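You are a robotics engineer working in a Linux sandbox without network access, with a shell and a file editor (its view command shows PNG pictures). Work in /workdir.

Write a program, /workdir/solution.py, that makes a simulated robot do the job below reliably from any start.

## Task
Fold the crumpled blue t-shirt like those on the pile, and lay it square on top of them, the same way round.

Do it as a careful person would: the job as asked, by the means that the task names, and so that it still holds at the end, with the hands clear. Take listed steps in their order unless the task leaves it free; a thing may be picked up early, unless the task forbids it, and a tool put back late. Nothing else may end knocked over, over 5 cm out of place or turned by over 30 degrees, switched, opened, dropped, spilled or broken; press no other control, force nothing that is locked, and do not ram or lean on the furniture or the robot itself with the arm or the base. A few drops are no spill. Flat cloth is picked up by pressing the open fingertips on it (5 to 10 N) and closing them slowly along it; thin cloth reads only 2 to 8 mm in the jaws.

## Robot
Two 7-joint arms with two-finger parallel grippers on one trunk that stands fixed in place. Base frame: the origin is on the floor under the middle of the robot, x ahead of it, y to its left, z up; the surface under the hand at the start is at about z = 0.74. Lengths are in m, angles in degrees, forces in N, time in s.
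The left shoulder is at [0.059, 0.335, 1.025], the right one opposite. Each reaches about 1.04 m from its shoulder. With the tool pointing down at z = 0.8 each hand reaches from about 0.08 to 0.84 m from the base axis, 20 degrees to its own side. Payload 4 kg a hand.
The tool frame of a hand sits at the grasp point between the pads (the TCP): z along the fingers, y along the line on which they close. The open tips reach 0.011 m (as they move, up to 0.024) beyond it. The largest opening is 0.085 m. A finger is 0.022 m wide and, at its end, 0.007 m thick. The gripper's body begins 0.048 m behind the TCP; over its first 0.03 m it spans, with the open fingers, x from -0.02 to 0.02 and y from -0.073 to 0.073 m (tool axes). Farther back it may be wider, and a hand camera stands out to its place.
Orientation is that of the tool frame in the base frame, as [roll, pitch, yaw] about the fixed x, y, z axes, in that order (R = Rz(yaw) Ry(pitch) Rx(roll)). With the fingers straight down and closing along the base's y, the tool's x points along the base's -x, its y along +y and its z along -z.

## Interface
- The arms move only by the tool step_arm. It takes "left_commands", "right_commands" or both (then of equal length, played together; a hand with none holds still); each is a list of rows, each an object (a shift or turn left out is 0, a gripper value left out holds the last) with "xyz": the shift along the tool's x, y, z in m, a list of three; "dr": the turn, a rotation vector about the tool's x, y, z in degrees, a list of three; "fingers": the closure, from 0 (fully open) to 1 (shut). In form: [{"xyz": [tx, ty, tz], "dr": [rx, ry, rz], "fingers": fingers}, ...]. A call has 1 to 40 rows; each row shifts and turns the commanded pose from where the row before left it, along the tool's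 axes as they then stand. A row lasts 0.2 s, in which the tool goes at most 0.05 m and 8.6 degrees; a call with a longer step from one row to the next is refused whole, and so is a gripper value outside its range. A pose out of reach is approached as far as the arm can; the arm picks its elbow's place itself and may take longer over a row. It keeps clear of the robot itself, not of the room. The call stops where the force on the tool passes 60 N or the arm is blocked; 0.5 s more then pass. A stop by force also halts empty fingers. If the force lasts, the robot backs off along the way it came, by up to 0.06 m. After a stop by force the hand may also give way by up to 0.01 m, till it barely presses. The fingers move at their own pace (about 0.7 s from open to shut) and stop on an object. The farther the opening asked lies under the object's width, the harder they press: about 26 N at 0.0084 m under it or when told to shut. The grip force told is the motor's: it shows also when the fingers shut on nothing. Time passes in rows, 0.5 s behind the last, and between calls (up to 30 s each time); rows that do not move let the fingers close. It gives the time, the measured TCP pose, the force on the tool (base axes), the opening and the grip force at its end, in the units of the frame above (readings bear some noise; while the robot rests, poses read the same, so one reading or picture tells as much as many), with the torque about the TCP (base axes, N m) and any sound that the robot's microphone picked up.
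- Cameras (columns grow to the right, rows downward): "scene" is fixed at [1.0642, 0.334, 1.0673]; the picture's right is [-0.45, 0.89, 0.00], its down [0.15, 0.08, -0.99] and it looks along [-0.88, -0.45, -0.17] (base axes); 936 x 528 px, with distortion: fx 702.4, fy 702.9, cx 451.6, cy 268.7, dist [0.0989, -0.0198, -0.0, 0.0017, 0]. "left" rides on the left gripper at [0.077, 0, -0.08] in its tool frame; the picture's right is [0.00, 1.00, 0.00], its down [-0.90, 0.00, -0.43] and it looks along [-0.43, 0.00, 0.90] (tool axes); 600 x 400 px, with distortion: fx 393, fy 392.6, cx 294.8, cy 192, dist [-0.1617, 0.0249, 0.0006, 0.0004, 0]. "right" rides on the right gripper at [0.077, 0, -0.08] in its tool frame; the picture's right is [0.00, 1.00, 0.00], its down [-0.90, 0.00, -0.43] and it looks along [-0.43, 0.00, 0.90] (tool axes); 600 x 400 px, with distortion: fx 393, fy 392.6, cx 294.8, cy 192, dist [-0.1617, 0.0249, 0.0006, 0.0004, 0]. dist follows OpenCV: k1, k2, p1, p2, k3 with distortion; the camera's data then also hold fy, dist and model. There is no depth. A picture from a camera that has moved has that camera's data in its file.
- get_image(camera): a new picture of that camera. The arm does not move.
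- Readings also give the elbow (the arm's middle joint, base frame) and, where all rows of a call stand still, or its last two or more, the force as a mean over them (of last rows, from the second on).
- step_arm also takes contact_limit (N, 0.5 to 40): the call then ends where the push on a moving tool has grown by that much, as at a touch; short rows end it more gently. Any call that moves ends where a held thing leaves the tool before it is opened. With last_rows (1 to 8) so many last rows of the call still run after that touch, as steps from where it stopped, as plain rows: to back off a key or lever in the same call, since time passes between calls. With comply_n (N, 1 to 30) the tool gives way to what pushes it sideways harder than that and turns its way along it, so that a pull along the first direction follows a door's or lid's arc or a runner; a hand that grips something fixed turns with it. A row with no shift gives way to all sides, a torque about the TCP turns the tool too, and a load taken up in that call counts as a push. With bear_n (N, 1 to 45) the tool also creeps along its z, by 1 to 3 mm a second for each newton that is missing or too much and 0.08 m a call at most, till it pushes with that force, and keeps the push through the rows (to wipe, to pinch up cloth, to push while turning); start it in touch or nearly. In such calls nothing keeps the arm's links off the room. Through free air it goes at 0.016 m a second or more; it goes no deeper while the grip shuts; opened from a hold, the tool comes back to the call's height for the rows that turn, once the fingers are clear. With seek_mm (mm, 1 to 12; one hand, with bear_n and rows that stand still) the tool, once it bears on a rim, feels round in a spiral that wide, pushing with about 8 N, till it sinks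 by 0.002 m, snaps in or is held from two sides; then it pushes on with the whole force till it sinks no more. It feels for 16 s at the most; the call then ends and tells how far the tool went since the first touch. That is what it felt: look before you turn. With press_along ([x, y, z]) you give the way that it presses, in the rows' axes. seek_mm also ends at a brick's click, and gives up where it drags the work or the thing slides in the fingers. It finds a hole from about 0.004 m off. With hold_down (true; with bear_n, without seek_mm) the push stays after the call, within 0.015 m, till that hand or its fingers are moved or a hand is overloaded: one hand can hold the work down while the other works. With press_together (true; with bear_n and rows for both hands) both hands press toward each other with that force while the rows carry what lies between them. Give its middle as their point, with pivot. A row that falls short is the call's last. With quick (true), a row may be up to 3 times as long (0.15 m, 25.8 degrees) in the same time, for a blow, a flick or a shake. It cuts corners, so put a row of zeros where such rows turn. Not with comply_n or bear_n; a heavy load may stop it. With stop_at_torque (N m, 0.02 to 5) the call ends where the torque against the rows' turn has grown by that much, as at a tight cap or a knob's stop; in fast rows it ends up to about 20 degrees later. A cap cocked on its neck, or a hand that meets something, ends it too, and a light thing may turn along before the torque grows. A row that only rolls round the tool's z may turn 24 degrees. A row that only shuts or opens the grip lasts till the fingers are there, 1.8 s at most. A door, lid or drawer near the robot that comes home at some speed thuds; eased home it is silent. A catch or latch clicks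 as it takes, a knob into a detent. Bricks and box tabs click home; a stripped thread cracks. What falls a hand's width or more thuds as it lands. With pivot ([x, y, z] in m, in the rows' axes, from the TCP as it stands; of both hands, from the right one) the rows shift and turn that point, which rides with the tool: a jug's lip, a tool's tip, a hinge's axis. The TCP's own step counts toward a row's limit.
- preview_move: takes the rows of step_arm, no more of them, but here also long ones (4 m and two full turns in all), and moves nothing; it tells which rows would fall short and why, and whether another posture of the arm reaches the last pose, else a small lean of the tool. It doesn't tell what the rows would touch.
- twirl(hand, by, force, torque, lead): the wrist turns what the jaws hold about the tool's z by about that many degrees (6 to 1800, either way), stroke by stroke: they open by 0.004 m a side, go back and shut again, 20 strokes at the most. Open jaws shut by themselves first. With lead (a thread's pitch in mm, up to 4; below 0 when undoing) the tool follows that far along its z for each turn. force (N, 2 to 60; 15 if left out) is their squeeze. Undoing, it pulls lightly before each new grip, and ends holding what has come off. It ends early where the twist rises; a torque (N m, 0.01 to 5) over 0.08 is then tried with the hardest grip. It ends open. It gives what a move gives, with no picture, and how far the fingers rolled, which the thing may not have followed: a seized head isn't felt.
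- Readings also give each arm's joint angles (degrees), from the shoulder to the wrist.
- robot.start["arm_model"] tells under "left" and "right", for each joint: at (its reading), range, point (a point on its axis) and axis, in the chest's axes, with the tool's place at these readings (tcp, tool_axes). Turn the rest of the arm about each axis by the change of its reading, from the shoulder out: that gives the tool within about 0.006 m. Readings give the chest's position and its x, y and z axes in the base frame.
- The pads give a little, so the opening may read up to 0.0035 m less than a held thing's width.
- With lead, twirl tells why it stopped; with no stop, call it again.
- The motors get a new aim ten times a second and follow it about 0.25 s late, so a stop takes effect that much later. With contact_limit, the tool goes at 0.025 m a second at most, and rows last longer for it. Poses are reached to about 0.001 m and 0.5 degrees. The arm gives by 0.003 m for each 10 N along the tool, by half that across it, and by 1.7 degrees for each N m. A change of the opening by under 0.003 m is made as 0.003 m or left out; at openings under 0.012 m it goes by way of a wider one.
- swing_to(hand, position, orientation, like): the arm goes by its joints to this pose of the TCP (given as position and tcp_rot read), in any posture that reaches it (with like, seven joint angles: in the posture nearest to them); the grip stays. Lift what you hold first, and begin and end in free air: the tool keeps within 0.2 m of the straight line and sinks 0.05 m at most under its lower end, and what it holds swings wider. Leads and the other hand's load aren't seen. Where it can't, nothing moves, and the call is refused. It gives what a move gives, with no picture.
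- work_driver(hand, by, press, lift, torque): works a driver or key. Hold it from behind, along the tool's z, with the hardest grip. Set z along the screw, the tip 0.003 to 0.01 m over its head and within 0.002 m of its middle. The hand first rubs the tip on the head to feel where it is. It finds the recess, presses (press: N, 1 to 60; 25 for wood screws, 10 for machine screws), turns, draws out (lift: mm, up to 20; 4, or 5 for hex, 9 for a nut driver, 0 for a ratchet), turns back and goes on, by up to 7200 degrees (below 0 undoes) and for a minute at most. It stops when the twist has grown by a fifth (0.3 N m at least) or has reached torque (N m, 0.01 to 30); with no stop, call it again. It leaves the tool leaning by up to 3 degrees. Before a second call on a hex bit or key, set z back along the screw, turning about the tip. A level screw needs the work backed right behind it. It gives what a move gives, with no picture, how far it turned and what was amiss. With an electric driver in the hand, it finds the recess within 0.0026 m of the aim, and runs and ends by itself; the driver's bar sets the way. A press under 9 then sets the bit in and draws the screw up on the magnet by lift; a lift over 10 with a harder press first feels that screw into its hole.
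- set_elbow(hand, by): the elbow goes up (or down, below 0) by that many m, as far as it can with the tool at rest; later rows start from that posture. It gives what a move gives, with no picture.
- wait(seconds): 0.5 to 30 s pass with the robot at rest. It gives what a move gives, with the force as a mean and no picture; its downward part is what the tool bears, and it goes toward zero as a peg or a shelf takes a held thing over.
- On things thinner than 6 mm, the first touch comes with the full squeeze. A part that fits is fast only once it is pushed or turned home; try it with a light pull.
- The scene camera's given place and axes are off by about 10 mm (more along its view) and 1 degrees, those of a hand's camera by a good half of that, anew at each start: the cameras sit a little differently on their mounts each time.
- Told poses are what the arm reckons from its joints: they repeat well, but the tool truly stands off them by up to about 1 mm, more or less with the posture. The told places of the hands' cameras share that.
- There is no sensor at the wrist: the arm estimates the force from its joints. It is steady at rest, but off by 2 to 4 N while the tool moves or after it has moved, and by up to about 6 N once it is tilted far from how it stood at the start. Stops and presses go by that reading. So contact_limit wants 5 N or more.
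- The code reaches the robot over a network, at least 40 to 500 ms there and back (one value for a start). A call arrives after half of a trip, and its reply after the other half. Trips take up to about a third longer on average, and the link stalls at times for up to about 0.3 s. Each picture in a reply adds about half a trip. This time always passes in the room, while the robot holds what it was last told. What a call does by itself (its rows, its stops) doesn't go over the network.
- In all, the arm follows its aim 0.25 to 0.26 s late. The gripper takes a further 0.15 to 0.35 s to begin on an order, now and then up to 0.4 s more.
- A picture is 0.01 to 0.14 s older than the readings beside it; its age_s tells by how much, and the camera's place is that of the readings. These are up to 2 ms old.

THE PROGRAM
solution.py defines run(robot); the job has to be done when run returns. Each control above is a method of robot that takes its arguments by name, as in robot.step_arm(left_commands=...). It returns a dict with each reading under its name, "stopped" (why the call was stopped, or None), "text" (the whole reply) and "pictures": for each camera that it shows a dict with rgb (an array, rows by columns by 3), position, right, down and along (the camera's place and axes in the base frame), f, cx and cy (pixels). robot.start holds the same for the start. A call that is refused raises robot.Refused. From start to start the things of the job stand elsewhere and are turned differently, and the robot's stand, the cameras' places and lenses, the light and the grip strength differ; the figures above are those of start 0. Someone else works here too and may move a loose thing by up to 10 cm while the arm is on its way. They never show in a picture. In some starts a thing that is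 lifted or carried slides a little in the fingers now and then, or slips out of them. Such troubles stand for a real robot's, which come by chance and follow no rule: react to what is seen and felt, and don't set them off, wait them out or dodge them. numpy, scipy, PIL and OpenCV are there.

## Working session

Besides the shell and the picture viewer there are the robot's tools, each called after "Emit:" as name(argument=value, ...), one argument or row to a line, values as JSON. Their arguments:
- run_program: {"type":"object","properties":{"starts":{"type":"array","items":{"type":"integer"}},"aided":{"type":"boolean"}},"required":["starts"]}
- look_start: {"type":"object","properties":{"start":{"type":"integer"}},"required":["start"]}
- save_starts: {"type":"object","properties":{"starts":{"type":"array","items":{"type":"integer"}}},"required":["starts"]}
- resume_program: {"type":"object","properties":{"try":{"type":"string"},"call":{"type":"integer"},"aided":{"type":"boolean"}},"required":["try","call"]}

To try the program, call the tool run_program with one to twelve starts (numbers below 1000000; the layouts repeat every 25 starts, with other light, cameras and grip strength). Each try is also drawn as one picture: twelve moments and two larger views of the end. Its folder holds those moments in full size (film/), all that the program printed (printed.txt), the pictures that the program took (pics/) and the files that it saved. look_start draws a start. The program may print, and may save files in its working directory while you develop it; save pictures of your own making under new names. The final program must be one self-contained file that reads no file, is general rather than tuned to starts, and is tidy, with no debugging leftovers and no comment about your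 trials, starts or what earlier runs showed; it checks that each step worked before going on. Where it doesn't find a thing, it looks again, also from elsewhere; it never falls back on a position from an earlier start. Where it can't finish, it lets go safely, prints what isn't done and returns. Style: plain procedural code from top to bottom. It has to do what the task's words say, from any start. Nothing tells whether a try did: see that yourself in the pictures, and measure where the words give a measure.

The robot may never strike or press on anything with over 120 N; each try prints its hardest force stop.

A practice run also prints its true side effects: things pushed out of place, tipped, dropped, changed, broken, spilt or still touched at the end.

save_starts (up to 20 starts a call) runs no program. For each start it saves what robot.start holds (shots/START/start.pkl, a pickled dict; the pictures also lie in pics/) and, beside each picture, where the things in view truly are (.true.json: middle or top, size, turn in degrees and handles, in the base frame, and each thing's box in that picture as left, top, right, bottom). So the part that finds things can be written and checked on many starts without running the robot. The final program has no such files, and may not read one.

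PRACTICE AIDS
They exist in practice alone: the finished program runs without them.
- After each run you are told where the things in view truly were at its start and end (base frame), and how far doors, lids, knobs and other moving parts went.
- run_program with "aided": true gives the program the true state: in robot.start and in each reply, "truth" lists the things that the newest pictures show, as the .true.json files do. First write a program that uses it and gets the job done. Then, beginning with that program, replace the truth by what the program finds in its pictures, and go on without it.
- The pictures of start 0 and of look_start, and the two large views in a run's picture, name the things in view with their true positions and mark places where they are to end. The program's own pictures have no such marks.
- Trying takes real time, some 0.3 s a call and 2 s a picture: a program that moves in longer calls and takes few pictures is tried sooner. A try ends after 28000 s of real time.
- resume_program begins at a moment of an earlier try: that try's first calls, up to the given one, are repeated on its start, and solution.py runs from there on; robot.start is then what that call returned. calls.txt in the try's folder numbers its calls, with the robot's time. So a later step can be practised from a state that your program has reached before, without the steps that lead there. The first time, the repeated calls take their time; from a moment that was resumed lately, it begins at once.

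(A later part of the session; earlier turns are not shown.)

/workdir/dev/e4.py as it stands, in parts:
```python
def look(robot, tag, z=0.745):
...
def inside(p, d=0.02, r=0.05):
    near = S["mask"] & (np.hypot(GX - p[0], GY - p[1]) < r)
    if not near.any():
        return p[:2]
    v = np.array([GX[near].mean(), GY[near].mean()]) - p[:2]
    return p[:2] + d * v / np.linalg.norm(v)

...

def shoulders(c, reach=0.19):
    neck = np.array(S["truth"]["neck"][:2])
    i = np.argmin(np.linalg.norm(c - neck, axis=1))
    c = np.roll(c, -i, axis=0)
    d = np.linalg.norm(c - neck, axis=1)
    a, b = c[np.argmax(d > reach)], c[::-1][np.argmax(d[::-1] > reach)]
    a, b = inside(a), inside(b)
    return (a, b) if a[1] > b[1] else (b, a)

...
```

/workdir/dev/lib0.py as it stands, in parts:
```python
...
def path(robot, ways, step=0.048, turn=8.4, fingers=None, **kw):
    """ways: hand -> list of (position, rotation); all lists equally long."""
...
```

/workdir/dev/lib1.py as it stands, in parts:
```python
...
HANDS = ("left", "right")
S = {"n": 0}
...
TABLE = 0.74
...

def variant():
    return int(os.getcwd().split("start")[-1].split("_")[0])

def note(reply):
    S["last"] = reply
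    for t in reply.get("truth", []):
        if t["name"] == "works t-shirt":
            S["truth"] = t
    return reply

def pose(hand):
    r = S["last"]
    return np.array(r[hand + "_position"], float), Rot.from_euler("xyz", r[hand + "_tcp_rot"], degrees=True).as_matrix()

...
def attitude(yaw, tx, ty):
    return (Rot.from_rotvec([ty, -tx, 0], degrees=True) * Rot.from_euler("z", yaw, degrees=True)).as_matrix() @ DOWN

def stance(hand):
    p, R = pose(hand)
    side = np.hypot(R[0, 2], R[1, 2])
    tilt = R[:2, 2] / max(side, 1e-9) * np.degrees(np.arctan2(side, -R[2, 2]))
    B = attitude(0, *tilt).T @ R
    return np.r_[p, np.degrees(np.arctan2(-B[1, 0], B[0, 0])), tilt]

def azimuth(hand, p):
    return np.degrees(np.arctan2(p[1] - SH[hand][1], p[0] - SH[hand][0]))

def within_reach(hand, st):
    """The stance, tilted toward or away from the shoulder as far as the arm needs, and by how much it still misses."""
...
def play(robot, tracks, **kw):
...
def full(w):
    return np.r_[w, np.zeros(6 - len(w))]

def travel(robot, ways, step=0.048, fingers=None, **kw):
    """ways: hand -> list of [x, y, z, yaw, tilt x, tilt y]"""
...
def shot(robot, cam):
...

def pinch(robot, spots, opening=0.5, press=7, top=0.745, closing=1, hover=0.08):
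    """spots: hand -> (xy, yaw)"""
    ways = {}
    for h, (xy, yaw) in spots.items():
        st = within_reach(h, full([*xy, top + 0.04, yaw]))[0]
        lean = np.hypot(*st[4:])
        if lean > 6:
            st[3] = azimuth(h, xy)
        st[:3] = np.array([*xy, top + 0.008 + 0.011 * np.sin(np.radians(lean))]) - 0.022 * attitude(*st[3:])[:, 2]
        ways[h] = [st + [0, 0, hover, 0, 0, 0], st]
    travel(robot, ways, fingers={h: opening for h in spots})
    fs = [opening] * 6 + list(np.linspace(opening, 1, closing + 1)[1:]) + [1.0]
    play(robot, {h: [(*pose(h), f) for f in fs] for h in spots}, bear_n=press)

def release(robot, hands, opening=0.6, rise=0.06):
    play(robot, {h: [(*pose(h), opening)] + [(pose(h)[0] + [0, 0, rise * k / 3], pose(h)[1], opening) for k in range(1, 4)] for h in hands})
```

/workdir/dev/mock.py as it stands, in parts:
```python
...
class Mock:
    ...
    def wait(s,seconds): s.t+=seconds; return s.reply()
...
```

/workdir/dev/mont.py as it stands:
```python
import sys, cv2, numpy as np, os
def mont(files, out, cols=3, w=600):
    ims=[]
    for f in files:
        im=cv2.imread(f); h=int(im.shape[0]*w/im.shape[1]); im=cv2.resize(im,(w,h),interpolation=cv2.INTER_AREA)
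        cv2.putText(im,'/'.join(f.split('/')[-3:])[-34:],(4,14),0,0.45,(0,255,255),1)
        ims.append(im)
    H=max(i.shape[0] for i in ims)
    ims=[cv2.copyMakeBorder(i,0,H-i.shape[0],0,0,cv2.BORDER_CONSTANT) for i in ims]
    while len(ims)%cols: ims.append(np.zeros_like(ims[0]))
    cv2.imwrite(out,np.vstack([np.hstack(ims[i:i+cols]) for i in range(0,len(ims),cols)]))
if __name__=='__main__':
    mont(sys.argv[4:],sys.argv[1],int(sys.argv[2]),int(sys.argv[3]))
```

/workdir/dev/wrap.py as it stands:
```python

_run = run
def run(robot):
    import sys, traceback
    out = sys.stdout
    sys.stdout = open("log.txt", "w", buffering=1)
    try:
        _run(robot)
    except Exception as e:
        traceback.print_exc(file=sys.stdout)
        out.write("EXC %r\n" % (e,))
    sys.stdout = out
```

View /workdir/dev/m.png

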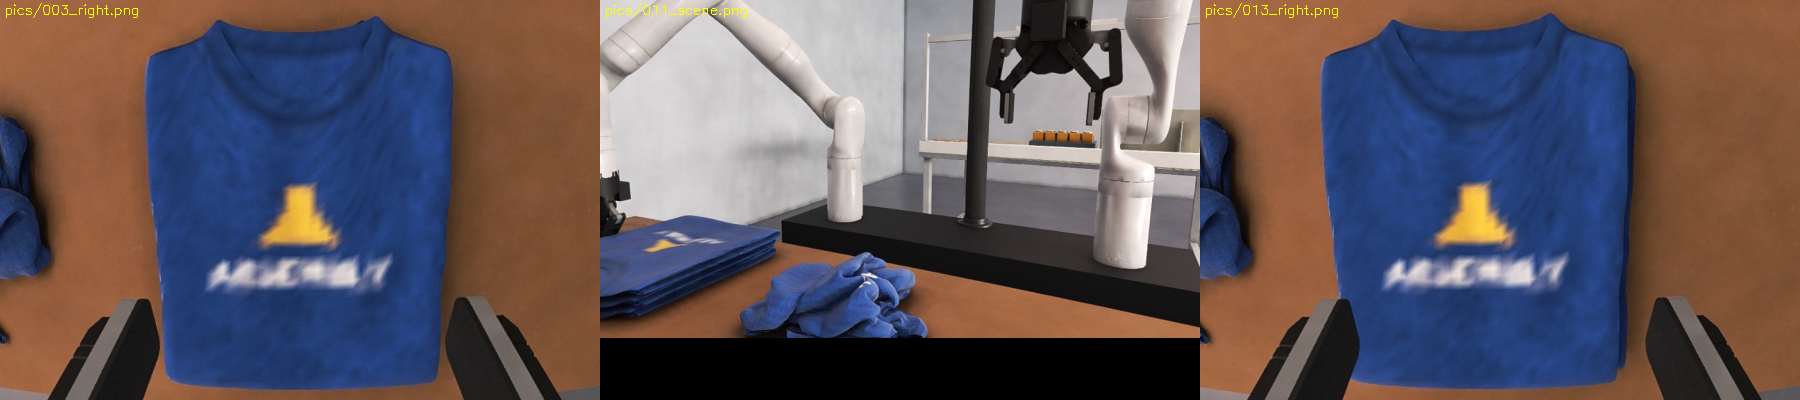

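```bash
cd /workdir/dev; python3 - <<'E'
s=open('lib1.py').read()
a=s.index("def pinch(robot"); b=s.index("def release(robot")
s=s[:a]+'''def pinch(robot, spots, opening=0.5, press=7, base=TABLE, hover=0.08):
    """spots: hand -> (xy, yaw)"""
    ways = {}
    for h, (xy, yaw) in spots.items():
        st = within_reach(h, full([*xy, base + 0.035, yaw]))[0]
        lean = np.hypot(*st[4:])
        if lean > 6:
            st[3] = azimuth(h, xy)
        st[:3] = np.array([*xy, base + 0.009 + 0.011 * np.sin(np.radians(lean))]) - 0.022 * attitude(*st[3:])[:, 2]
        ways[h] = [st + [0, 0, hover, 0, 0, 0], st]
    travel(robot, ways, fingers={h: opening for h in spots})
    play(robot, {h: [(*pose(h), f) for f in [opening] * 5 + [1.0, 1.0]] for h in spots}, bear_n=press)

'''+s[b:]
s=s.replace('''def variant():''','''def number():
    return int(os.path.basename(os.getcwd())[:3]) if os.path.basename(os.getcwd())[0] == "0" else 0

def variant():''')
open('lib1.py','w').write(s)
s=open('e4.py').read()
open('com.py','w').write(s[:s.index("def shoulders")])
E
cat > e6.py <<'E'
UP = np.array([0, 0, 1.0, 0, 0, 0])

def carry_over(robot, goals, arch=0.4, top=0.012, step=0.03):
    ways = {}
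    for h, q in goals.items():
        st = stance(h); tip = st[:2] + 0.022 * pose(h)[1][:2, 2]
        d = np.r_[q - tip, 0, 0, 0, 0]; n = np.linalg.norm(d)
        ways[h] = [st + d * k + UP * (arch * n * np.sin(np.pi * k) ** 0.9 + k * top) for k in (0.1, 0.3, 0.5, 0.7, 0.9, 0.9999)]
    travel(robot, ways, step=step)

def run(robot):
    note(robot.start)
    v = number() % 3
    pile = S["pile"] = [0.539, -0.44]
    xf = S["xf"] = pile[0] - 0.24
    yc = S["yc"] = pile[1] + 0.54
    out = look(robot, "flat")
    c = S["c"]; neck = np.array(S["truth"]["neck"][:2]); hem = c[:2, :2].mean(0)
    t = (hem - neck) / np.linalg.norm(hem - neck); s = np.array([-t[1], t[0]])
    o = neck - t * 0.018
    def at(a, b): return o + t * a + s * b
    T, Sd = (out - o) @ t, (out - o) @ s
    Th = (hem - o) @ t
    print("body", T.min(), Th, Sd.min(), Sd.max())
    half = 0.142
    op = [0.5, 0.6, 0.5][v]
    if v < 2:
        pinch(robot, {"left": (at(Th - 0.025, 0.212), 0), "right": (at(Th - 0.025, -0.212), 0)}, opening=op)
        for h, sg in (("left", 1), ("right", -1)):
            carry_over(robot, {h: at(Th - 0.025, sg * (2 * half - 0.212))})
            release(robot, [h])
            travel(robot, {h: [[*at(0.3, sg * 0.3), 0.9, 0]]})
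        for h, sg in (("left", 1), ("right", -1)):
            w = (sg * Sd)[np.abs(T - 0.17) < 0.01].max() - 0.02
            pinch(robot, {h: (at(0.17, sg * w), [0, -sg * 90][v])}, opening=op)
            carry_over(robot, {h: at(0.17, sg * (2 * half - w))}, top=0.02)
            release(robot, [h])
            travel(robot, {h: [[*at(0.2, sg * 0.3), 0.9, 0]]})
    else:
        for h, sg in (("left", 1), ("right", -1)):
            w = (sg * Sd)[np.abs(T - 0.15) < 0.01].max() - 0.02
            pinch(robot, {h: (at(0.15, sg * w), 0)}, opening=op)
            carry_over(robot, {h: at(0.15, sg * (2 * half - w))}, top=0.02)
            release(robot, [h])
            travel(robot, {h: [[*at(0.2, sg * 0.3), 0.9, 0]]})
        out = look(robot, "sleeves")
        T, Sd = (out - o) @ t, (out - o) @ s
        for h, sg in (("left", 1), ("right", -1)):
            p = inside(S["c"][np.argmax(sg * S["c"][:2, 1])], 0.03)
            pinch(robot, {h: (p, 0)}, opening=op)
            carry_over(robot, {h: at(Th - 0.02, sg * (2 * half - 0.212))})
            release(robot, [h])
            travel(robot, {h: [[*at(0.4, sg * 0.3), 0.9, 0]]})
    out = look(robot, "strip")
    T, Sd = (out - o) @ t, (out - o) @ s
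    e = {sg: (sg * Sd)[np.abs(T - Th + 0.04) < 0.015].max() for sg in (1, -1)}
    print("strip", e, T.max(), [[round((sg * Sd)[np.abs(T - a) < 0.01].max(), 3) for a in np.arange(0.08, 0.62, 0.06)] for sg in (1, -1)])
    L = 0.37
    pinch(robot, {h: (at(Th - 0.025, sg * (e[sg] - 0.015)), 0) for h, sg in (("left", 1), ("right", -1))}, opening=op)
    carry_over(robot, {h: at(2 * L - Th + 0.025, sg * (e[sg] - 0.015)) for h, sg in (("left", 1), ("right", -1))}, arch=0.4, top=0.025)
    release(robot, HANDS)
    out = look(robot, "half", 0.755)
    T, Sd = (out - o) @ t, (out - o) @ s
    Tf = np.percentile(T[(np.abs(Sd) < 0.11) & (T > 0.25)], 50)
    e = {sg: (sg * Sd)[np.abs(T - Tf + 0.04) < 0.015].max() for sg in (1, -1)}
    print("half", Tf, e)
    if v == 1:
        pinch(robot, {h: (at(Tf - 0.015, sg * (e[sg] - 0.025)), -sg * 90) for h, sg in (("left", 1), ("right", -1))}, opening=0.4, press=10)
    else:
        pinch(robot, {h: (at(Tf - 0.022, sg * (e[sg] - 0.015)), 0) for h, sg in (("left", 1), ("right", -1))}, opening=0.4, press=10)
    st = {h: stance(h) for h in HANDS}
    sep = st["left"][1] - st["right"][1]
    def both(pts):
        return {h: [[x, y + sg * sep / 2, z, st[h][3]] for x, y, z in pts] for h, sg in (("left", 1), ("right", -1))}
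    y0 = (st["left"][1] + st["right"][1]) / 2; x0 = st["left"][0]
    far = pile[0] + 0.186
    travel(robot, both([(x0 - 0.03, y0, 0.86), (x0 - 0.2, y0, 1.08), (x0 - 0.2, y0, 1.22)]), step=0.04)
    shot(robot, "scene")
    travel(robot, both([(far, pile[1], 1.22)]), step=0.03)
    robot.wait(seconds=1.0)
    shot(robot, "scene")
    travel(robot, both([(far, pile[1], 0.80 + 0.37), (far - 0.06, pile[1], 0.80 + 0.32), (far - 0.2, pile[1], 0.80 + 0.18), (far - 0.32, pile[1], 0.80 + 0.07), (far - 0.36, pile[1], 0.80 + 0.035)]), step=0.025)
    release(robot, HANDS)
    S["yc"] = pile[1] + 0.3
    look(robot, "end", 0.81)
E
cat lib1.py com.py e6.py wrap.py > ../solution.py; cd ..; python3 dev/mock.py 0; cat /tmp/mock/x_start0/log.txt | tail -5 | cut -c1-200
```

```text
1:#1 left SHORT row 7 0.029 1 [ -26.   54. -120.   79.   65.  117.  175.]', 'right SHORT row 7 0.014 0 [ -14.   52. -114.   71.   68.  117.  173.]', '']
5:#4 left SHORT row 0 0.021 0 [ -22.   57. -122.   84.   68.  117.  175.]', 'right SHORT row 1 0.010 0 [ -11.   56. -117.   79.   68.  117.  175.]', '']
7:#6 left SHORT row 0 0.010 0 [ -19.   54. -120.   81.   67.  117.  175.]', '']
8:#7 left SHORT row 1 0.011 0 [ -19.   52. -120.   79.   65.  117.  175.]', '']
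9:#8 left SHORT row 0 0.021 0 [ -12.   56. -119.   82.   68.  117.  175.]', '']
10:#9 right SHORT row 0 0.006 0 [  -9.   53. -115.   76.   66.  117.  175.]', '']
11:#10 right SHORT row 1 0.012 0 [  -9.   51. -115.   74.   65.  117.  175.]', '']
12:#11 right SHORT row 0 0.004 0 [  -8.   53. -117.   81.   64.  117.  175.]', '']
13:#12 left SHORT row 0 0.022 0 [  -8.   60. -120.   87.   69.  117.  175.]', '']
15:#14 left SHORT row 0 0.015 0 [  -5.   58. -119.   83.   69.  117.  175.]', '']
16:#15 left SHORT row 1 0.010 0 [  -5.   56. -118.   82.   67.  117.  175.]', '']
17:#16 left SHORT row 0 0.037 1 [   1.   61. -118.   86.   70.  117.  175.]', '']
18:#17 right SHORT row 0 0.017 0 [  -7.   57. -120.   87.   64.  117.  175.]', '']
20:#19 right SHORT row 0 0.003 0 [  -5.   54. -119.   84.   62.  117.  175.]', '']
21:#20 right SHORT row 1 0.011 0 [  -5.   52. -119.   83.   60.  117.  175.]', '']
22:#21 right SHORT row 0 0.007 0 [  -2.   55. -120.   88.   60.  117.  175.]', '']
23:#22 left SHORT row 0 0.047 1 [  -1.   60. -121.   93.   68.  117.  175.]', 'right SHORT row 0 0.046 1 [   0.   55. -122.   93.   60.  117.  175.]', '']
35:ValueError: zero-size array to reduction operation maximum which has no identity
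EXC ValueError('zero-size array to reduction operation maximum which has no identity')
0 t=59
    print("strip", e, T.max(), [[round((sg * Sd)[np.abs(T - a) < 0.01].max(), 3) for a in np.arange(0.08, 0.62, 0.06)] for sg in (1, -1)])
                                       ~~~~~~~~~~~~~~~~~~~~~~~~~~~~~~~~~~~^^
    return umr_maximum(a, axis, None, out, keepdims, initial, where)
ValueError: zero-size array to reduction operation maximum which has no identity
```

Emit:
resume_program(
  try="008_start75",
  call=25,
  aided=true,
)

```text
start 75: the program ran to its end; ended at 210 s after 43 calls; force stops 0; side effects: none; picture: runs/010_start75/film.png
truly, at the start (base frame, m): works t-shirt middle [0.534, -0.022, 0.771], its own corners (two of the hem, then the upper outer ends) [[0.459, -0.029, 0.742], [0.496, -0.126, 0.741], [0.623, -0.007, 0.741], [0.364, -0.054, 0.741]], the middle of its top edge [0.544, 0.011, 0.742], 16% lying open; folded works t-shirt middle [0.539, -0.44, 0.789], turned -90.0 degrees; folded works t-shirt middle [0.55, -0.432, 0.769], turned -89.0 degrees
truly, at the end (base frame, m): works t-shirt middle [0.573, -0.353, 0.798], its own corners (two of the hem, then the upper outer ends) [[0.302, -0.359, 0.742], [0.327, -0.509, 0.809], [0.595, -0.296, 0.806], [0.697, -0.253, 0.768]], the middle of its top edge [0.594, -0.18, 0.742], 36% lying open
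```

```bash
ls /workdir/runs | tail -3
```

```text
008_start75
009_start0
010_start75
```

```bash
cd /workdir/runs/010_start75; python3 ../../dev/mont.py ../../dev/m.png 3 600 $(ls pics/*left.png pics/*scene.png | grep -v 000_ | sort); cat > ../../dev/lg.sh <<'E'
#!/bin/bash
sed -e 's/ q\[[^]]*\]//g; s/ real=[0-9.]*//; s/ None err {[^}]*}//; s/ \[\]$//; s/\(shot [a-z]*\) .*/\1/; s/; the commanded pose.*got err {[^}]*}//; s/\["stopped.*//' "$1/log.txt" | cut -c1-220
E
chmod +x ../../dev/lg.sh; ../../dev/lg.sh .
```

```text
#1 play 1 t=99.5 dt=1.5 l p[0.5377, 0.2501, 1.3603] F[-1.5, 1.0, 0.5] w0.0853 r p[0.5388, -0.05, 1.3603] F[-1.2, -1.1, 2.0] w0.0853
#2 shot left
#3 shot right
body -0.00037454510329965106 0.6810912456065152 -0.28896777218757663 0.2891517589327017
#4 play 16 t=104.7 dt=5.2 l p[0.9394, 0.3162, 0.7746] F[-2.5, 0.5, -1.5] w0.0340 r p[0.9433, -0.1167, 0.7675] F[-0.8, -1.0, 2.7] w0.0340
#5 play 7 t=108.7 dt=4.0 l p[0.9478, 0.3138, 0.7696] F[-5.2, -1.8, 5.3] w0.0036 r p[0.9483, -0.1116, 0.7657] F[-6.0, 1.0, 6.7] w0.0032
#6 play 7 t=110.6 dt=1.9 l p[0.9406, 0.1765, 0.7774] F[-2.3, 2.2, 0.8] w0.0036
#7 play 4 t=112.9 dt=2.3 l p[0.9413, 0.1768, 0.8362] F[-1.3, -0.3, 0.4] w0.0336
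#8 play 9 t=116.0 dt=3.1 l p[0.5937, 0.395, 0.8987] F[-3.4, -0.6, -2.0] w0.0336
#9 play 7 t=118.9 dt=2.9 r p[0.9434, 0.0222, 0.7775] F[-3.1, -2.3, 2.2] w0.0032
#10 play 4 t=121.4 dt=2.5 r p[0.9441, 0.0234, 0.839] F[-2.1, -2.7, 0.9] w0.0344
#11 play 9 t=123.8 dt=2.4 r p[0.6046, -0.2048, 0.9003] F[0.5, 0.8, -1.0] w0.0344
#12 play 13 t=127.7 dt=3.9 l p[0.4644, 0.3524, 0.7716] F[-1.4, -0.9, 2.5] w0.0336
#13 play 7 t=132.1 dt=4.4 l p[0.4655, 0.3526, 0.769] F[-1.3, -1.1, 5.9] w0.0041
#14 play 11 t=134.8 dt=2.7 l p[0.4681, 0.1185, 0.7853] F[-3.1, 1.3, 0.3] w0.0036
#15 play 4 t=136.9 dt=2.1 l p[0.4679, 0.1197, 0.8458] F[-0.6, -0.8, -0.3] w0.0336
#16 play 12 t=139.9 dt=3.0 l p[0.4938, 0.3936, 0.9001] F[-1.0, 0.2, -0.1] w0.0336
#17 play 13 t=143.8 dt=3.9 r p[0.4738, -0.1682, 0.7695] F[-0.8, 0.2, -0.4] w0.0344
#18 play 7 t=150.6 dt=6.8 r p[0.4739, -0.167, 0.7681] F[-1.4, 2.9, 6.2] w0.0048
#19 play 11 t=153.4 dt=2.8 r p[0.4687, 0.0709, 0.7836] F[-1.1, -0.5, 0.6] w0.0041
#20 play 4 t=155.9 dt=2.5 r p[0.4691, 0.0704, 0.8434] F[0.7, 2.4, 1.1] w0.0340
#21 play 12 t=158.8 dt=2.9 r p[0.5034, -0.2067, 0.8996] F[-0.8, 0.1, -1.2] w0.0340
#22 play 11 t=161.6 dt=2.8 l p[0.539, 0.2486, 1.3603] F[-1.7, 1.4, -1.9] w0.0853 r p[0.5396, -0.0469, 1.359] F[0.0, -0.3, 1.3] w0.0853
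#23 shot left
#24 shot right
strip {1: np.float64(0.13890999256934686), -1: np.float64(0.15338160573507761)} 0.697031736557096 [[np.float64(0.122), np.float64(0.131), np.float64(0.136), np.float64(0.139), np.float64(0.144), np.float64(0.145), np.flo
#25 play 16 t=167.0 dt=5.4 l p[0.9423, 0.2303, 0.7732] F[-3.8, 2.0, -2.3] w0.0340 r p[0.9451, -0.044, 0.7753] F[-0.6, -0.5, 2.1] w0.0336
#26 play 7 t=172.8 dt=5.8 l p[0.9486, 0.2294, 0.7713] F[-5.1, 1.9, 4.5] w0.0028 r p[0.9596, -0.0389, 0.7649] F[-4.5, -2.4, 4.9] w0.0000
#27 play 26 t=174.3 dt=1.5 stopped in row 3 (right hand): the held thing left the tool; the commanded pose is now the measured one err {'l': [534.2, 11.2, 36.3], 'r': [543.6, 11.6, 41.7]} l p[0.9015, 0.2288, 0.8328] F[-1
#28 play 4 t=177.0 dt=2.7 l p[0.9015, 0.229, 0.8926] F[-3.2, 1.4, -0.4] w0.0336 r p[0.9121, -0.0393, 0.8917] F[-2.0, -3.4, 1.9] w0.0340
#29 play 13 t=180.9 dt=3.9 l p[0.5397, 0.2497, 1.36] F[-3.1, -0.3, -1.4] w0.0853 r p[0.5395, -0.0515, 1.358] F[-2.4, -0.9, 1.4] w0.0853
#30 shot left
#31 shot right
half 0.6723202053635088 {1: np.float64(0.1450750566191079), -1: np.float64(0.15511590702109157)}
#32 play 16 t=185.3 dt=4.4 l p[0.9415, 0.223, 0.777] F[-1.1, -0.4, 1.4] w0.0512 r p[0.9427, -0.0339, 0.7743] F[-1.6, -1.4, 4.0] w0.0512
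#33 play 7 t=188.9 dt=3.6 l p[0.9523, 0.2181, 0.7705] F[-5.2, -1.3, 9.4] w0.0056 r p[0.9519, -0.0306, 0.7664] F[-6.4, -3.0, 6.6] w0.0020
#34 play 13 t=192.1 dt=3.2 l p[0.7545, 0.2181, 1.2072] F[-0.4, 1.7, -2.3] w0.0052 r p[0.7526, -0.0282, 1.2139] F[-0.4, -0.5, -0.4] w0.0020
#35 shot scene
#36 play 18 t=197.1 dt=5.0 l p[0.7242, -0.315, 1.2204] F[-3.6, 2.2, -1.6] w0.0048 r p[0.7248, -0.5641, 1.2187] F[-1.4, 0.4, 0.3] w0.0020
#37 shot scene
#38 play 22 t=203.8 dt=6.7 l p[0.367, -0.3167, 0.837] F[-0.8, -1.3, 3.8] w0.0048 r p[0.3656, -0.566, 0.8347] F[1.4, 1.8, -0.4] w0.0020
#39 play 4 t=206.2 dt=2.4 l p[0.366, -0.3163, 0.8948] F[-0.4, -0.3, -1.6] w0.0340 r p[0.3657, -0.5672, 0.8944] F[-1.2, 0.6, 0.4] w0.0340
#40 play 14 t=209.9 dt=3.7 l p[0.5385, 0.0121, 1.3593] F[-2.8, 2.5, -1.5] w0.0848 r p[0.54, -0.2902, 1.3594] F[-1.8, -1.1, 0.7] w0.0853
#41 shot left
#42 shot right
```

View /workdir/dev/m.png

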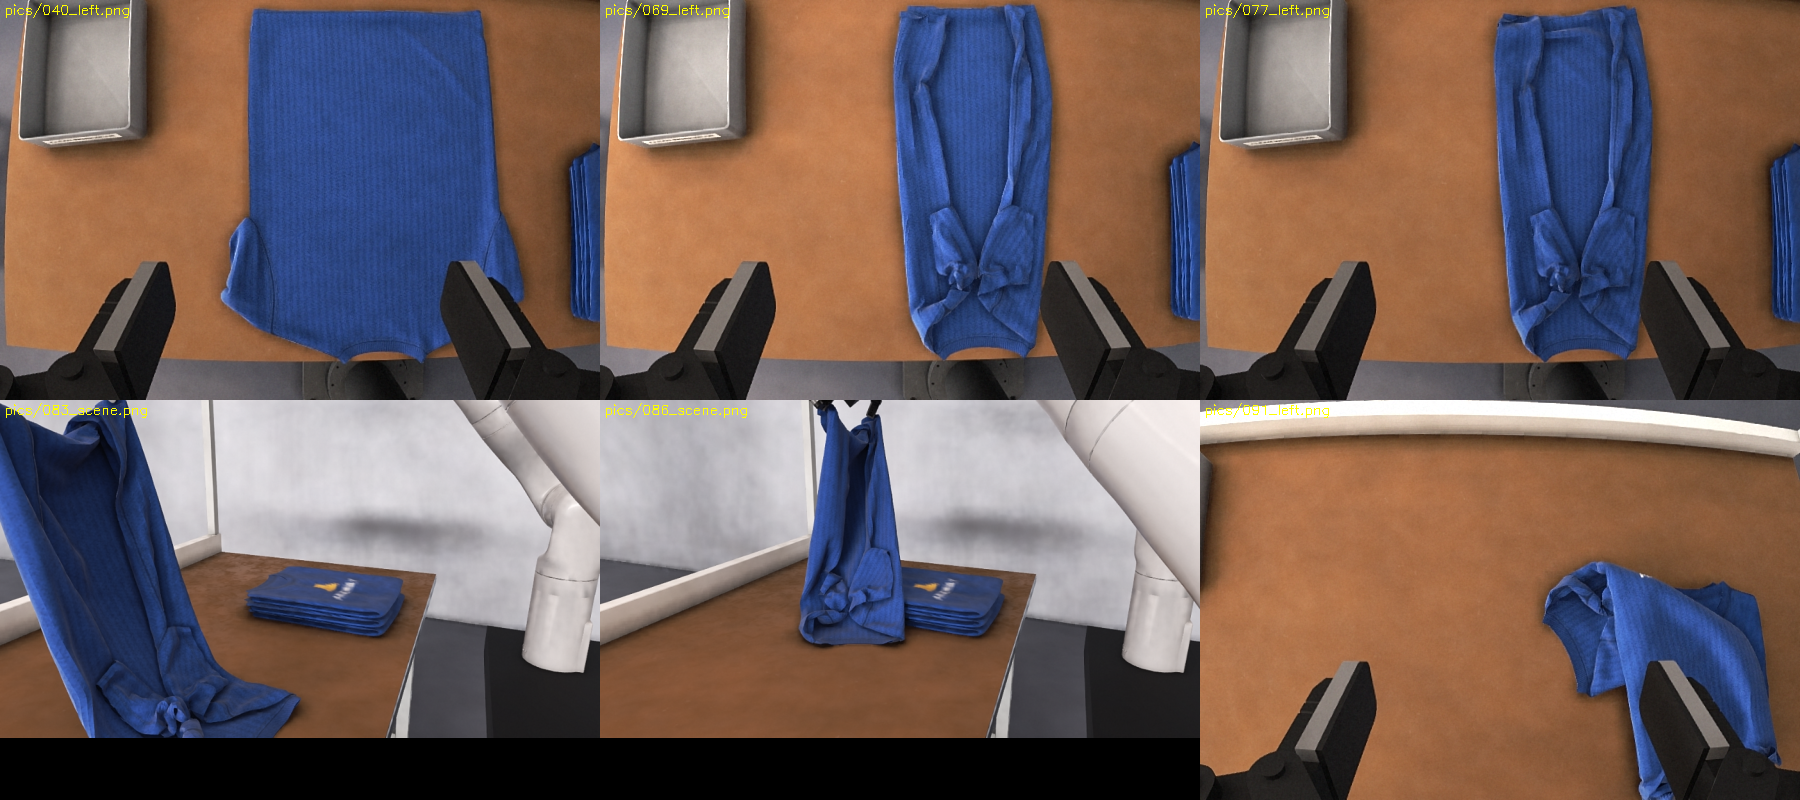

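```bash
cd /workdir/dev; python3 - <<'E'
s=open('lib1.py').read()
a=s.index("def pinch(robot"); b=s.index("def release(robot")
s=s[:a]+'''def pinch(robot, spots, opening=0.5, press=8, base=TABLE, hover=0.08, toward=None):
    """spots: hand -> (xy, yaw)"""
    for attempt in range(3):
        ways = {}
        for h, (xy, yaw) in spots.items():
            st = within_reach(h, full([*xy, base + 0.035, yaw]))[0]
            lean = np.hypot(*st[4:])
            if lean > 6:
                st[3] = azimuth(h, xy)
            st[:3] = np.array([*xy, base + 0.009 + 0.011 * np.sin(np.radians(lean))]) - 0.022 * attitude(*st[3:])[:, 2]
            ways[h] = [st + [0, 0, hover if attempt == 0 else 0.02, 0, 0, 0], st]
        travel(robot, ways, fingers={h: opening for h in spots})
        down = -np.mean([pose(h)[1][2] for h in spots], axis=0)
        r = play(robot, {h: [(*pose(h), f) for f in [opening] * 5 + [1.0, 1.0]] for h in spots}, bear_n=press, press_along=(down / np.linalg.norm(down)).tolist())
        spots = {h: (xy + 0.008 * (toward - xy) / np.linalg.norm(toward - xy) if toward is not None else xy, yaw) for h, (xy, yaw) in spots.items() if r[h + "_gripper_width"] < 0.0015}
        if not spots:
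            return True
        print("  missed", list(spots))
        release(robot, list(spots), opening, 0.02)
    return False

'''+s[b:]
open('lib1.py','w').write(s)
s=open('e6.py').read()
s=s.replace("v = number() % 3","v = (number() + 1) % 3").replace("opening=op)","opening=op, toward=at(0.3, 0))").replace("press=10)","press=10, toward=at(0.2, 0))")
s=s.replace("at(Th - 0.025, sg * (e[sg] - 0.015)), 0)","at(Th - 0.03, sg * (e[sg] - 0.02)), 0)").replace("at(2 * L - Th + 0.025, sg * (e[sg] - 0.015))","at(2 * L - Th + 0.03, sg * (e[sg] - 0.02))")
s=s.replace("op = [0.5, 0.6, 0.5][v]","op = 0.5").replace("[[round((sg * Sd)[np.abs(T - a) < 0.01].max(), 3)","[[int(1000 * (sg * Sd)[np.abs(T - a) < 0.01].max())")
s=s.replace("if v < 2:","if v != 1:").replace("[0, -sg * 90][v]","[0, 0, -sg * 90][v]").replace("if v == 1:\n        pinch(robot, {h: (at(Tf - 0.015","if v == 1:\n        pinch(robot, {h: (at(Tf - 0.015")
open('e6.py','w').write(s)
E
cat lib1.py com.py e6.py wrap.py > ../solution.py
```

```text
(no output)
```

Emit:
resume_program(
  try="008_start75",
  call=25,
  aided=true,
)

```text
start 75: the program ran to its end; ended at 204 s after 43 calls; force stops 0; side effects: none; picture: runs/011_start75/film.png
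truly, at the start (base frame, m): works t-shirt middle [0.534, -0.022, 0.771], its own corners (two of the hem, then the upper outer ends) [[0.459, -0.029, 0.742], [0.496, -0.126, 0.741], [0.623, -0.007, 0.741], [0.364, -0.054, 0.741]], the middle of its top edge [0.544, 0.011, 0.742], 16% lying open; folded works t-shirt middle [0.539, -0.44, 0.789], turned -90.0 degrees; folded works t-shirt middle [0.55, -0.432, 0.769], turned -89.0 degrees
truly, at the end (base frame, m): works t-shirt middle [0.503, -0.428, 0.811], its own corners (two of the hem, then the upper outer ends) [[0.6, -0.298, 0.742], [0.62, -0.539, 0.801], [0.583, -0.563, 0.812], [0.562, -0.374, 0.804]], the middle of its top edge [0.67, -0.394, 0.803], 32% lying open
```

Emit:
resume_program(
  try="008_start75",
  call=25,
  aided=true,
)

```text
start 75: the program ran to its end; ended at 215 s after 48 calls; force stops 0; side effects: none; picture: runs/012_start75/film.png
truly, at the start (base frame, m): works t-shirt middle [0.534, -0.022, 0.771], its own corners (two of the hem, then the upper outer ends) [[0.459, -0.029, 0.742], [0.496, -0.126, 0.741], [0.623, -0.007, 0.741], [0.364, -0.054, 0.741]], the middle of its top edge [0.544, 0.011, 0.742], 16% lying open; folded works t-shirt middle [0.539, -0.44, 0.789], turned -90.0 degrees; folded works t-shirt middle [0.55, -0.432, 0.769], turned -89.0 degrees
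truly, at the end (base frame, m): works t-shirt middle [0.511, -0.428, 0.806], its own corners (two of the hem, then the upper outer ends) [[0.652, -0.335, 0.8], [0.676, -0.603, 0.771], [0.556, -0.54, 0.812], [0.619, -0.285, 0.781]], the middle of its top edge [0.659, -0.453, 0.805], 32% lying open
```

```bash
cd /workdir/runs; ls -ld --time-style=full-iso 01[12]*/log.txt 01[12]*/o_003*; python3 ../dev/mont.py ../dev/m.png 3 600 $(ls 01[12]*/pics/*left.png 01[12]*/pics/*scene.png | grep -v '000_\|040_' | sort); ../dev/lg.sh 011* | tail -32;  ../dev/lg.sh 012* | tail -32
```

```text
-rw-r--r-- 1 agent agent   9511 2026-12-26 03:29:25.451718217 +0000 011_start75/log.txt
-rw-r--r-- 1 agent agent 452517 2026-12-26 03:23:08.331735153 +0000 011_start75/o_003_flat.png
-rw-r--r-- 1 agent agent  10350 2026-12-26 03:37:32.815696330 +0000 012_start75/log.txt
-rw-r--r-- 1 agent agent 452308 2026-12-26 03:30:19.111715807 +0000 012_start75/o_003_flat.png
#13 play 7 t=133.2 dt=3.1 l p[0.4661, 0.3521, 0.7687] F[-1.7, -1.3, 7.7] w0.0071
#14 play 11 t=136.0 dt=2.8 l p[0.4677, 0.1187, 0.7846] F[-0.1, 0.3, 0.0] w0.0069
#15 play 4 t=138.0 dt=2.0 l p[0.4665, 0.1189, 0.8453] F[0.5, 0.3, -0.1] w0.0340
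#16 play 6 t=140.5 dt=2.5 l p[0.4948, 0.3924, 0.9003] F[-1.2, 0.9, -0.7] w0.0340
#17 play 5 t=142.0 dt=1.5 r p[0.4726, -0.1672, 0.7713] F[0.1, 0.8, -1.5] w0.0428
#18 play 7 t=144.6 dt=2.6 r p[0.4748, -0.1658, 0.7676] F[-0.7, 1.5, 8.9] w0.0041
#19 play 11 t=148.1 dt=3.5 r p[0.4654, 0.0688, 0.7818] F[-0.1, 0.1, 1.3] w0.0036
#20 play 4 t=150.2 dt=2.1 r p[0.4662, 0.0683, 0.8425] F[-1.5, 2.1, -0.8] w0.0344
#21 play 6 t=152.8 dt=2.6 r p[0.5048, -0.2055, 0.8981] F[-2.7, 0.2, 0.0] w0.0344
#22 play 11 t=155.6 dt=2.8 l p[0.5364, 0.2482, 1.3601] F[-1.6, 1.9, -1.8] w0.0853 r p[0.5377, -0.0483, 1.3593] F[-2.7, 1.2, 0.6] w0.0853
#23 shot left
#24 shot right
strip {1: np.float64(0.13890999256934686), -1: np.float64(0.14318391417331533)} 0.701661566946716 [[118, 123, 127, 132, 138, 143, 146, 147, 146, 139], [136, 136, 142, 149, 152, 151, 150, 150, 147, 143]]
#25 play 16 t=160.0 dt=4.4 l p[0.9372, 0.2215, 0.7772] F[-0.2, 2.1, 1.9] w0.0424 r p[0.9389, -0.0261, 0.777] F[-0.3, -1.2, 2.7] w0.0424
#26 play 7 t=163.7 dt=3.7 l p[0.9367, 0.2173, 0.7695] F[-4.3, -1.8, 7.3] w0.0041 r p[0.9396, -0.0256, 0.7694] F[-2.7, -3.9, 7.8] w0.0028
#27 play 25 t=169.5 dt=5.8 l p[0.3704, 0.2145, 0.7889] F[0.3, -2.5, -0.5] w0.0036 r p[0.3727, -0.0343, 0.793] F[0.2, 2.1, 2.9] w0.0028
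#28 play 4 t=172.2 dt=2.7 l p[0.37, 0.2168, 0.8479] F[-1.4, -0.2, -1.6] w0.0336 r p[0.373, -0.0352, 0.8529] F[-1.7, 0.4, 1.1] w0.0336
#29 play 12 t=175.3 dt=3.1 l p[0.5376, 0.2498, 1.3614] F[-4.0, -0.3, 0.8] w0.0848 r p[0.5405, -0.0489, 1.3604] F[-1.0, -1.3, 1.1] w0.0853
#30 shot left
#31 shot right
half 0.3201906884273773 {1: np.float64(0.14491519928317964), -1: np.float64(0.1536078189462968)}
#32 play 13 t=179.1 dt=3.8 l p[0.5987, 0.2231, 0.7719] F[-2.2, 0.1, 1.6] w0.0508 r p[0.604, -0.0428, 0.7727] F[-0.1, 1.3, 1.9] w0.0512
#33 play 7 t=182.5 dt=3.4 l p[0.5996, 0.2164, 0.7723] F[-0.5, -7.2, 12.4] w0.0076 r p[0.604, -0.0376, 0.7713] F[-0.7, 6.8, 8.6] w0.0028
#34 play 13 t=185.7 dt=3.2 l p[0.4018, 0.2162, 1.213] F[-2.2, -3.6, -1.9] w0.0052 r p[0.4005, -0.0338, 1.212] F[-0.2, 1.9, -2.1] w0.0024
#35 shot scene
#36 play 21 t=190.5 dt=4.8 l p[0.7253, -0.3128, 1.2174] F[-0.1, 0.0, -1.8] w0.0052 r p[0.7233, -0.569, 1.2229] F[-2.2, 0.7, 1.3] w0.0024
#37 shot scene
#38 play 22 t=197.2 dt=6.7 l p[0.3684, -0.3161, 0.8379] F[1.0, -2.4, 2.6] w0.0052 r p[0.3656, -0.5669, 0.8348] F[0.9, 4.2, 1.8] w0.0024
#39 play 4 t=200.3 dt=3.1 l p[0.3682, -0.3153, 0.8938] F[-1.9, 0.8, -0.9] w0.0340 r p[0.3654, -0.5677, 0.8947] F[-0.7, 0.7, 0.5] w0.0344
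#40 play 14 t=203.7 dt=3.4 l p[0.5396, 0.0092, 1.3613] F[-2.8, -0.4, -0.2] w0.0848 r p[0.5401, -0.2885, 1.3589] F[-1.2, 0.1, -0.4] w0.0848
#41 shot left
#42 shot right
#18 play 7 t=141.1 dt=6.7 l p[0.9211, 0.3067, 0.7683] F[-2.5, -3.1, 7.9] w0.0036
#19 play 7 t=143.1 dt=2.0 l p[0.9458, 0.1777, 0.7718] F[-2.0, 1.2, 5.3] w0.0036
#20 play 4 t=145.2 dt=2.1 l p[0.9455, 0.179, 0.8293] F[-1.7, 2.0, -0.7] w0.0336
#21 play 8 t=148.2 dt=3.0 l p[0.6962, 0.3977, 0.9026] F[-1.1, -1.2, 0.7] w0.0336
#22 play 15 t=151.8 dt=3.6 r p[0.9208, -0.1105, 0.7757] F[-1.1, 0.8, 3.2] w0.0424
#23 play 7 t=155.3 dt=3.5 r p[0.9208, -0.1059, 0.7665] F[-5.2, 2.7, 9.2] w0.0036
#24 play 7 t=157.3 dt=2.0 r p[0.9482, 0.0207, 0.7715] F[-2.9, -2.1, 2.5] w0.0036
#25 play 4 t=159.4 dt=2.1 r p[0.9481, 0.0198, 0.8293] F[-1.9, -1.9, 1.8] w0.0344
#26 play 8 t=161.7 dt=2.3 r p[0.7048, -0.204, 0.899] F[0.7, 0.9, -0.2] w0.0344
#27 play 11 t=165.2 dt=3.5 l p[0.5407, 0.2506, 1.3597] F[-2.1, 0.0, 0.0] w0.0853 r p[0.5403, -0.0505, 1.361] F[-1.1, -1.0, 1.7] w0.0853
#28 shot left
#29 shot right
strip {1: np.float64(0.13691026778216897), -1: np.float64(0.1475814989994169)} 0.6997281980348291 [[126, 127, 126, 128, 132, 133, 134, 135, 136, 137], [140, 141, 142, 145, 146, 149, 148, 147, 148, 147]]
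#30 play 16 t=169.5 dt=4.3 l p[0.9373, 0.2221, 0.777] F[-2.2, 1.3, 1.7] w0.0428 r p[0.9375, -0.0306, 0.7748] F[0.1, -1.3, 2.9] w0.0428
#31 play 7 t=173.3 dt=3.8 l p[0.9363, 0.2187, 0.7698] F[-1.9, -1.3, 8.4] w0.0043 r p[0.9376, -0.0278, 0.7663] F[-4.6, -0.4, 8.0] w0.0032
#32 play 25 t=179.1 dt=5.8 l p[0.3714, 0.2129, 0.795] F[-0.5, -4.0, 0.4] w0.0043 r p[0.3737, -0.0409, 0.7897] F[-1.2, 2.7, 2.2] w0.0032
#33 play 4 t=181.6 dt=2.5 l p[0.3712, 0.2139, 0.855] F[-0.7, -0.2, 0.1] w0.0344 r p[0.3748, -0.0425, 0.8494] F[-2.0, 0.2, 1.6] w0.0344
#34 play 12 t=184.8 dt=3.2 l p[0.5385, 0.2496, 1.3601] F[-2.9, 0.7, -1.5] w0.0853 r p[0.537, -0.0499, 1.3606] F[-1.8, -0.8, 1.2] w0.0853
#35 shot left
#36 shot right
half 0.32143938535330735 {1: np.float64(0.13488339740964478), -1: np.float64(0.15720913326890676)}
#37 play 14 t=188.9 dt=4.1 l p[0.604, 0.2066, 0.7711] F[-2.0, 0.9, 1.1] w0.0517 r p[0.6082, -0.036, 0.7704] F[0.0, 1.4, 0.3] w0.0512
#38 play 7 t=191.7 dt=2.8 l p[0.6074, 0.2052, 0.7717] F[0.4, -2.3, 8.9] w0.0036 r p[0.6066, -0.0331, 0.7714] F[-5.3, -0.3, 10.4] w0.0080
#39 play 13 t=194.9 dt=3.2 l p[0.4064, 0.2045, 1.2141] F[-0.8, 0.3, -1.0] w0.0036 r p[0.4069, -0.0334, 1.2127] F[-0.6, -0.7, -0.9] w0.0076
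#40 shot scene
#41 play 21 t=200.6 dt=5.7 l p[0.7245, -0.322, 1.2197] F[-3.2, 1.9, -1.2] w0.0032 r p[0.7249, -0.5587, 1.2203] F[-1.8, -0.2, 1.6] w0.0071
#42 shot scene
#43 play 22 t=207.3 dt=6.7 l p[0.3684, -0.3225, 0.837] F[3.1, 1.2, 2.3] w0.0036 r p[0.3666, -0.5589, 0.8377] F[1.3, 1.2, 4.3] w0.0071
#44 play 4 t=210.9 dt=3.6 l p[0.3672, -0.322, 0.8938] F[0.0, 0.4, -0.3] w0.0344 r p[0.3661, -0.5599, 0.8946] F[-1.4, -0.2, -0.8] w0.0344
#45 play 14 t=215.1 dt=4.2 l p[0.5376, 0.0097, 1.3594] F[-1.8, 2.3, -0.3] w0.0853 r p[0.5372, -0.2912, 1.3609] F[-2.2, -1.2, 1.3] w0.0853
#46 shot left
#47 shot right
```

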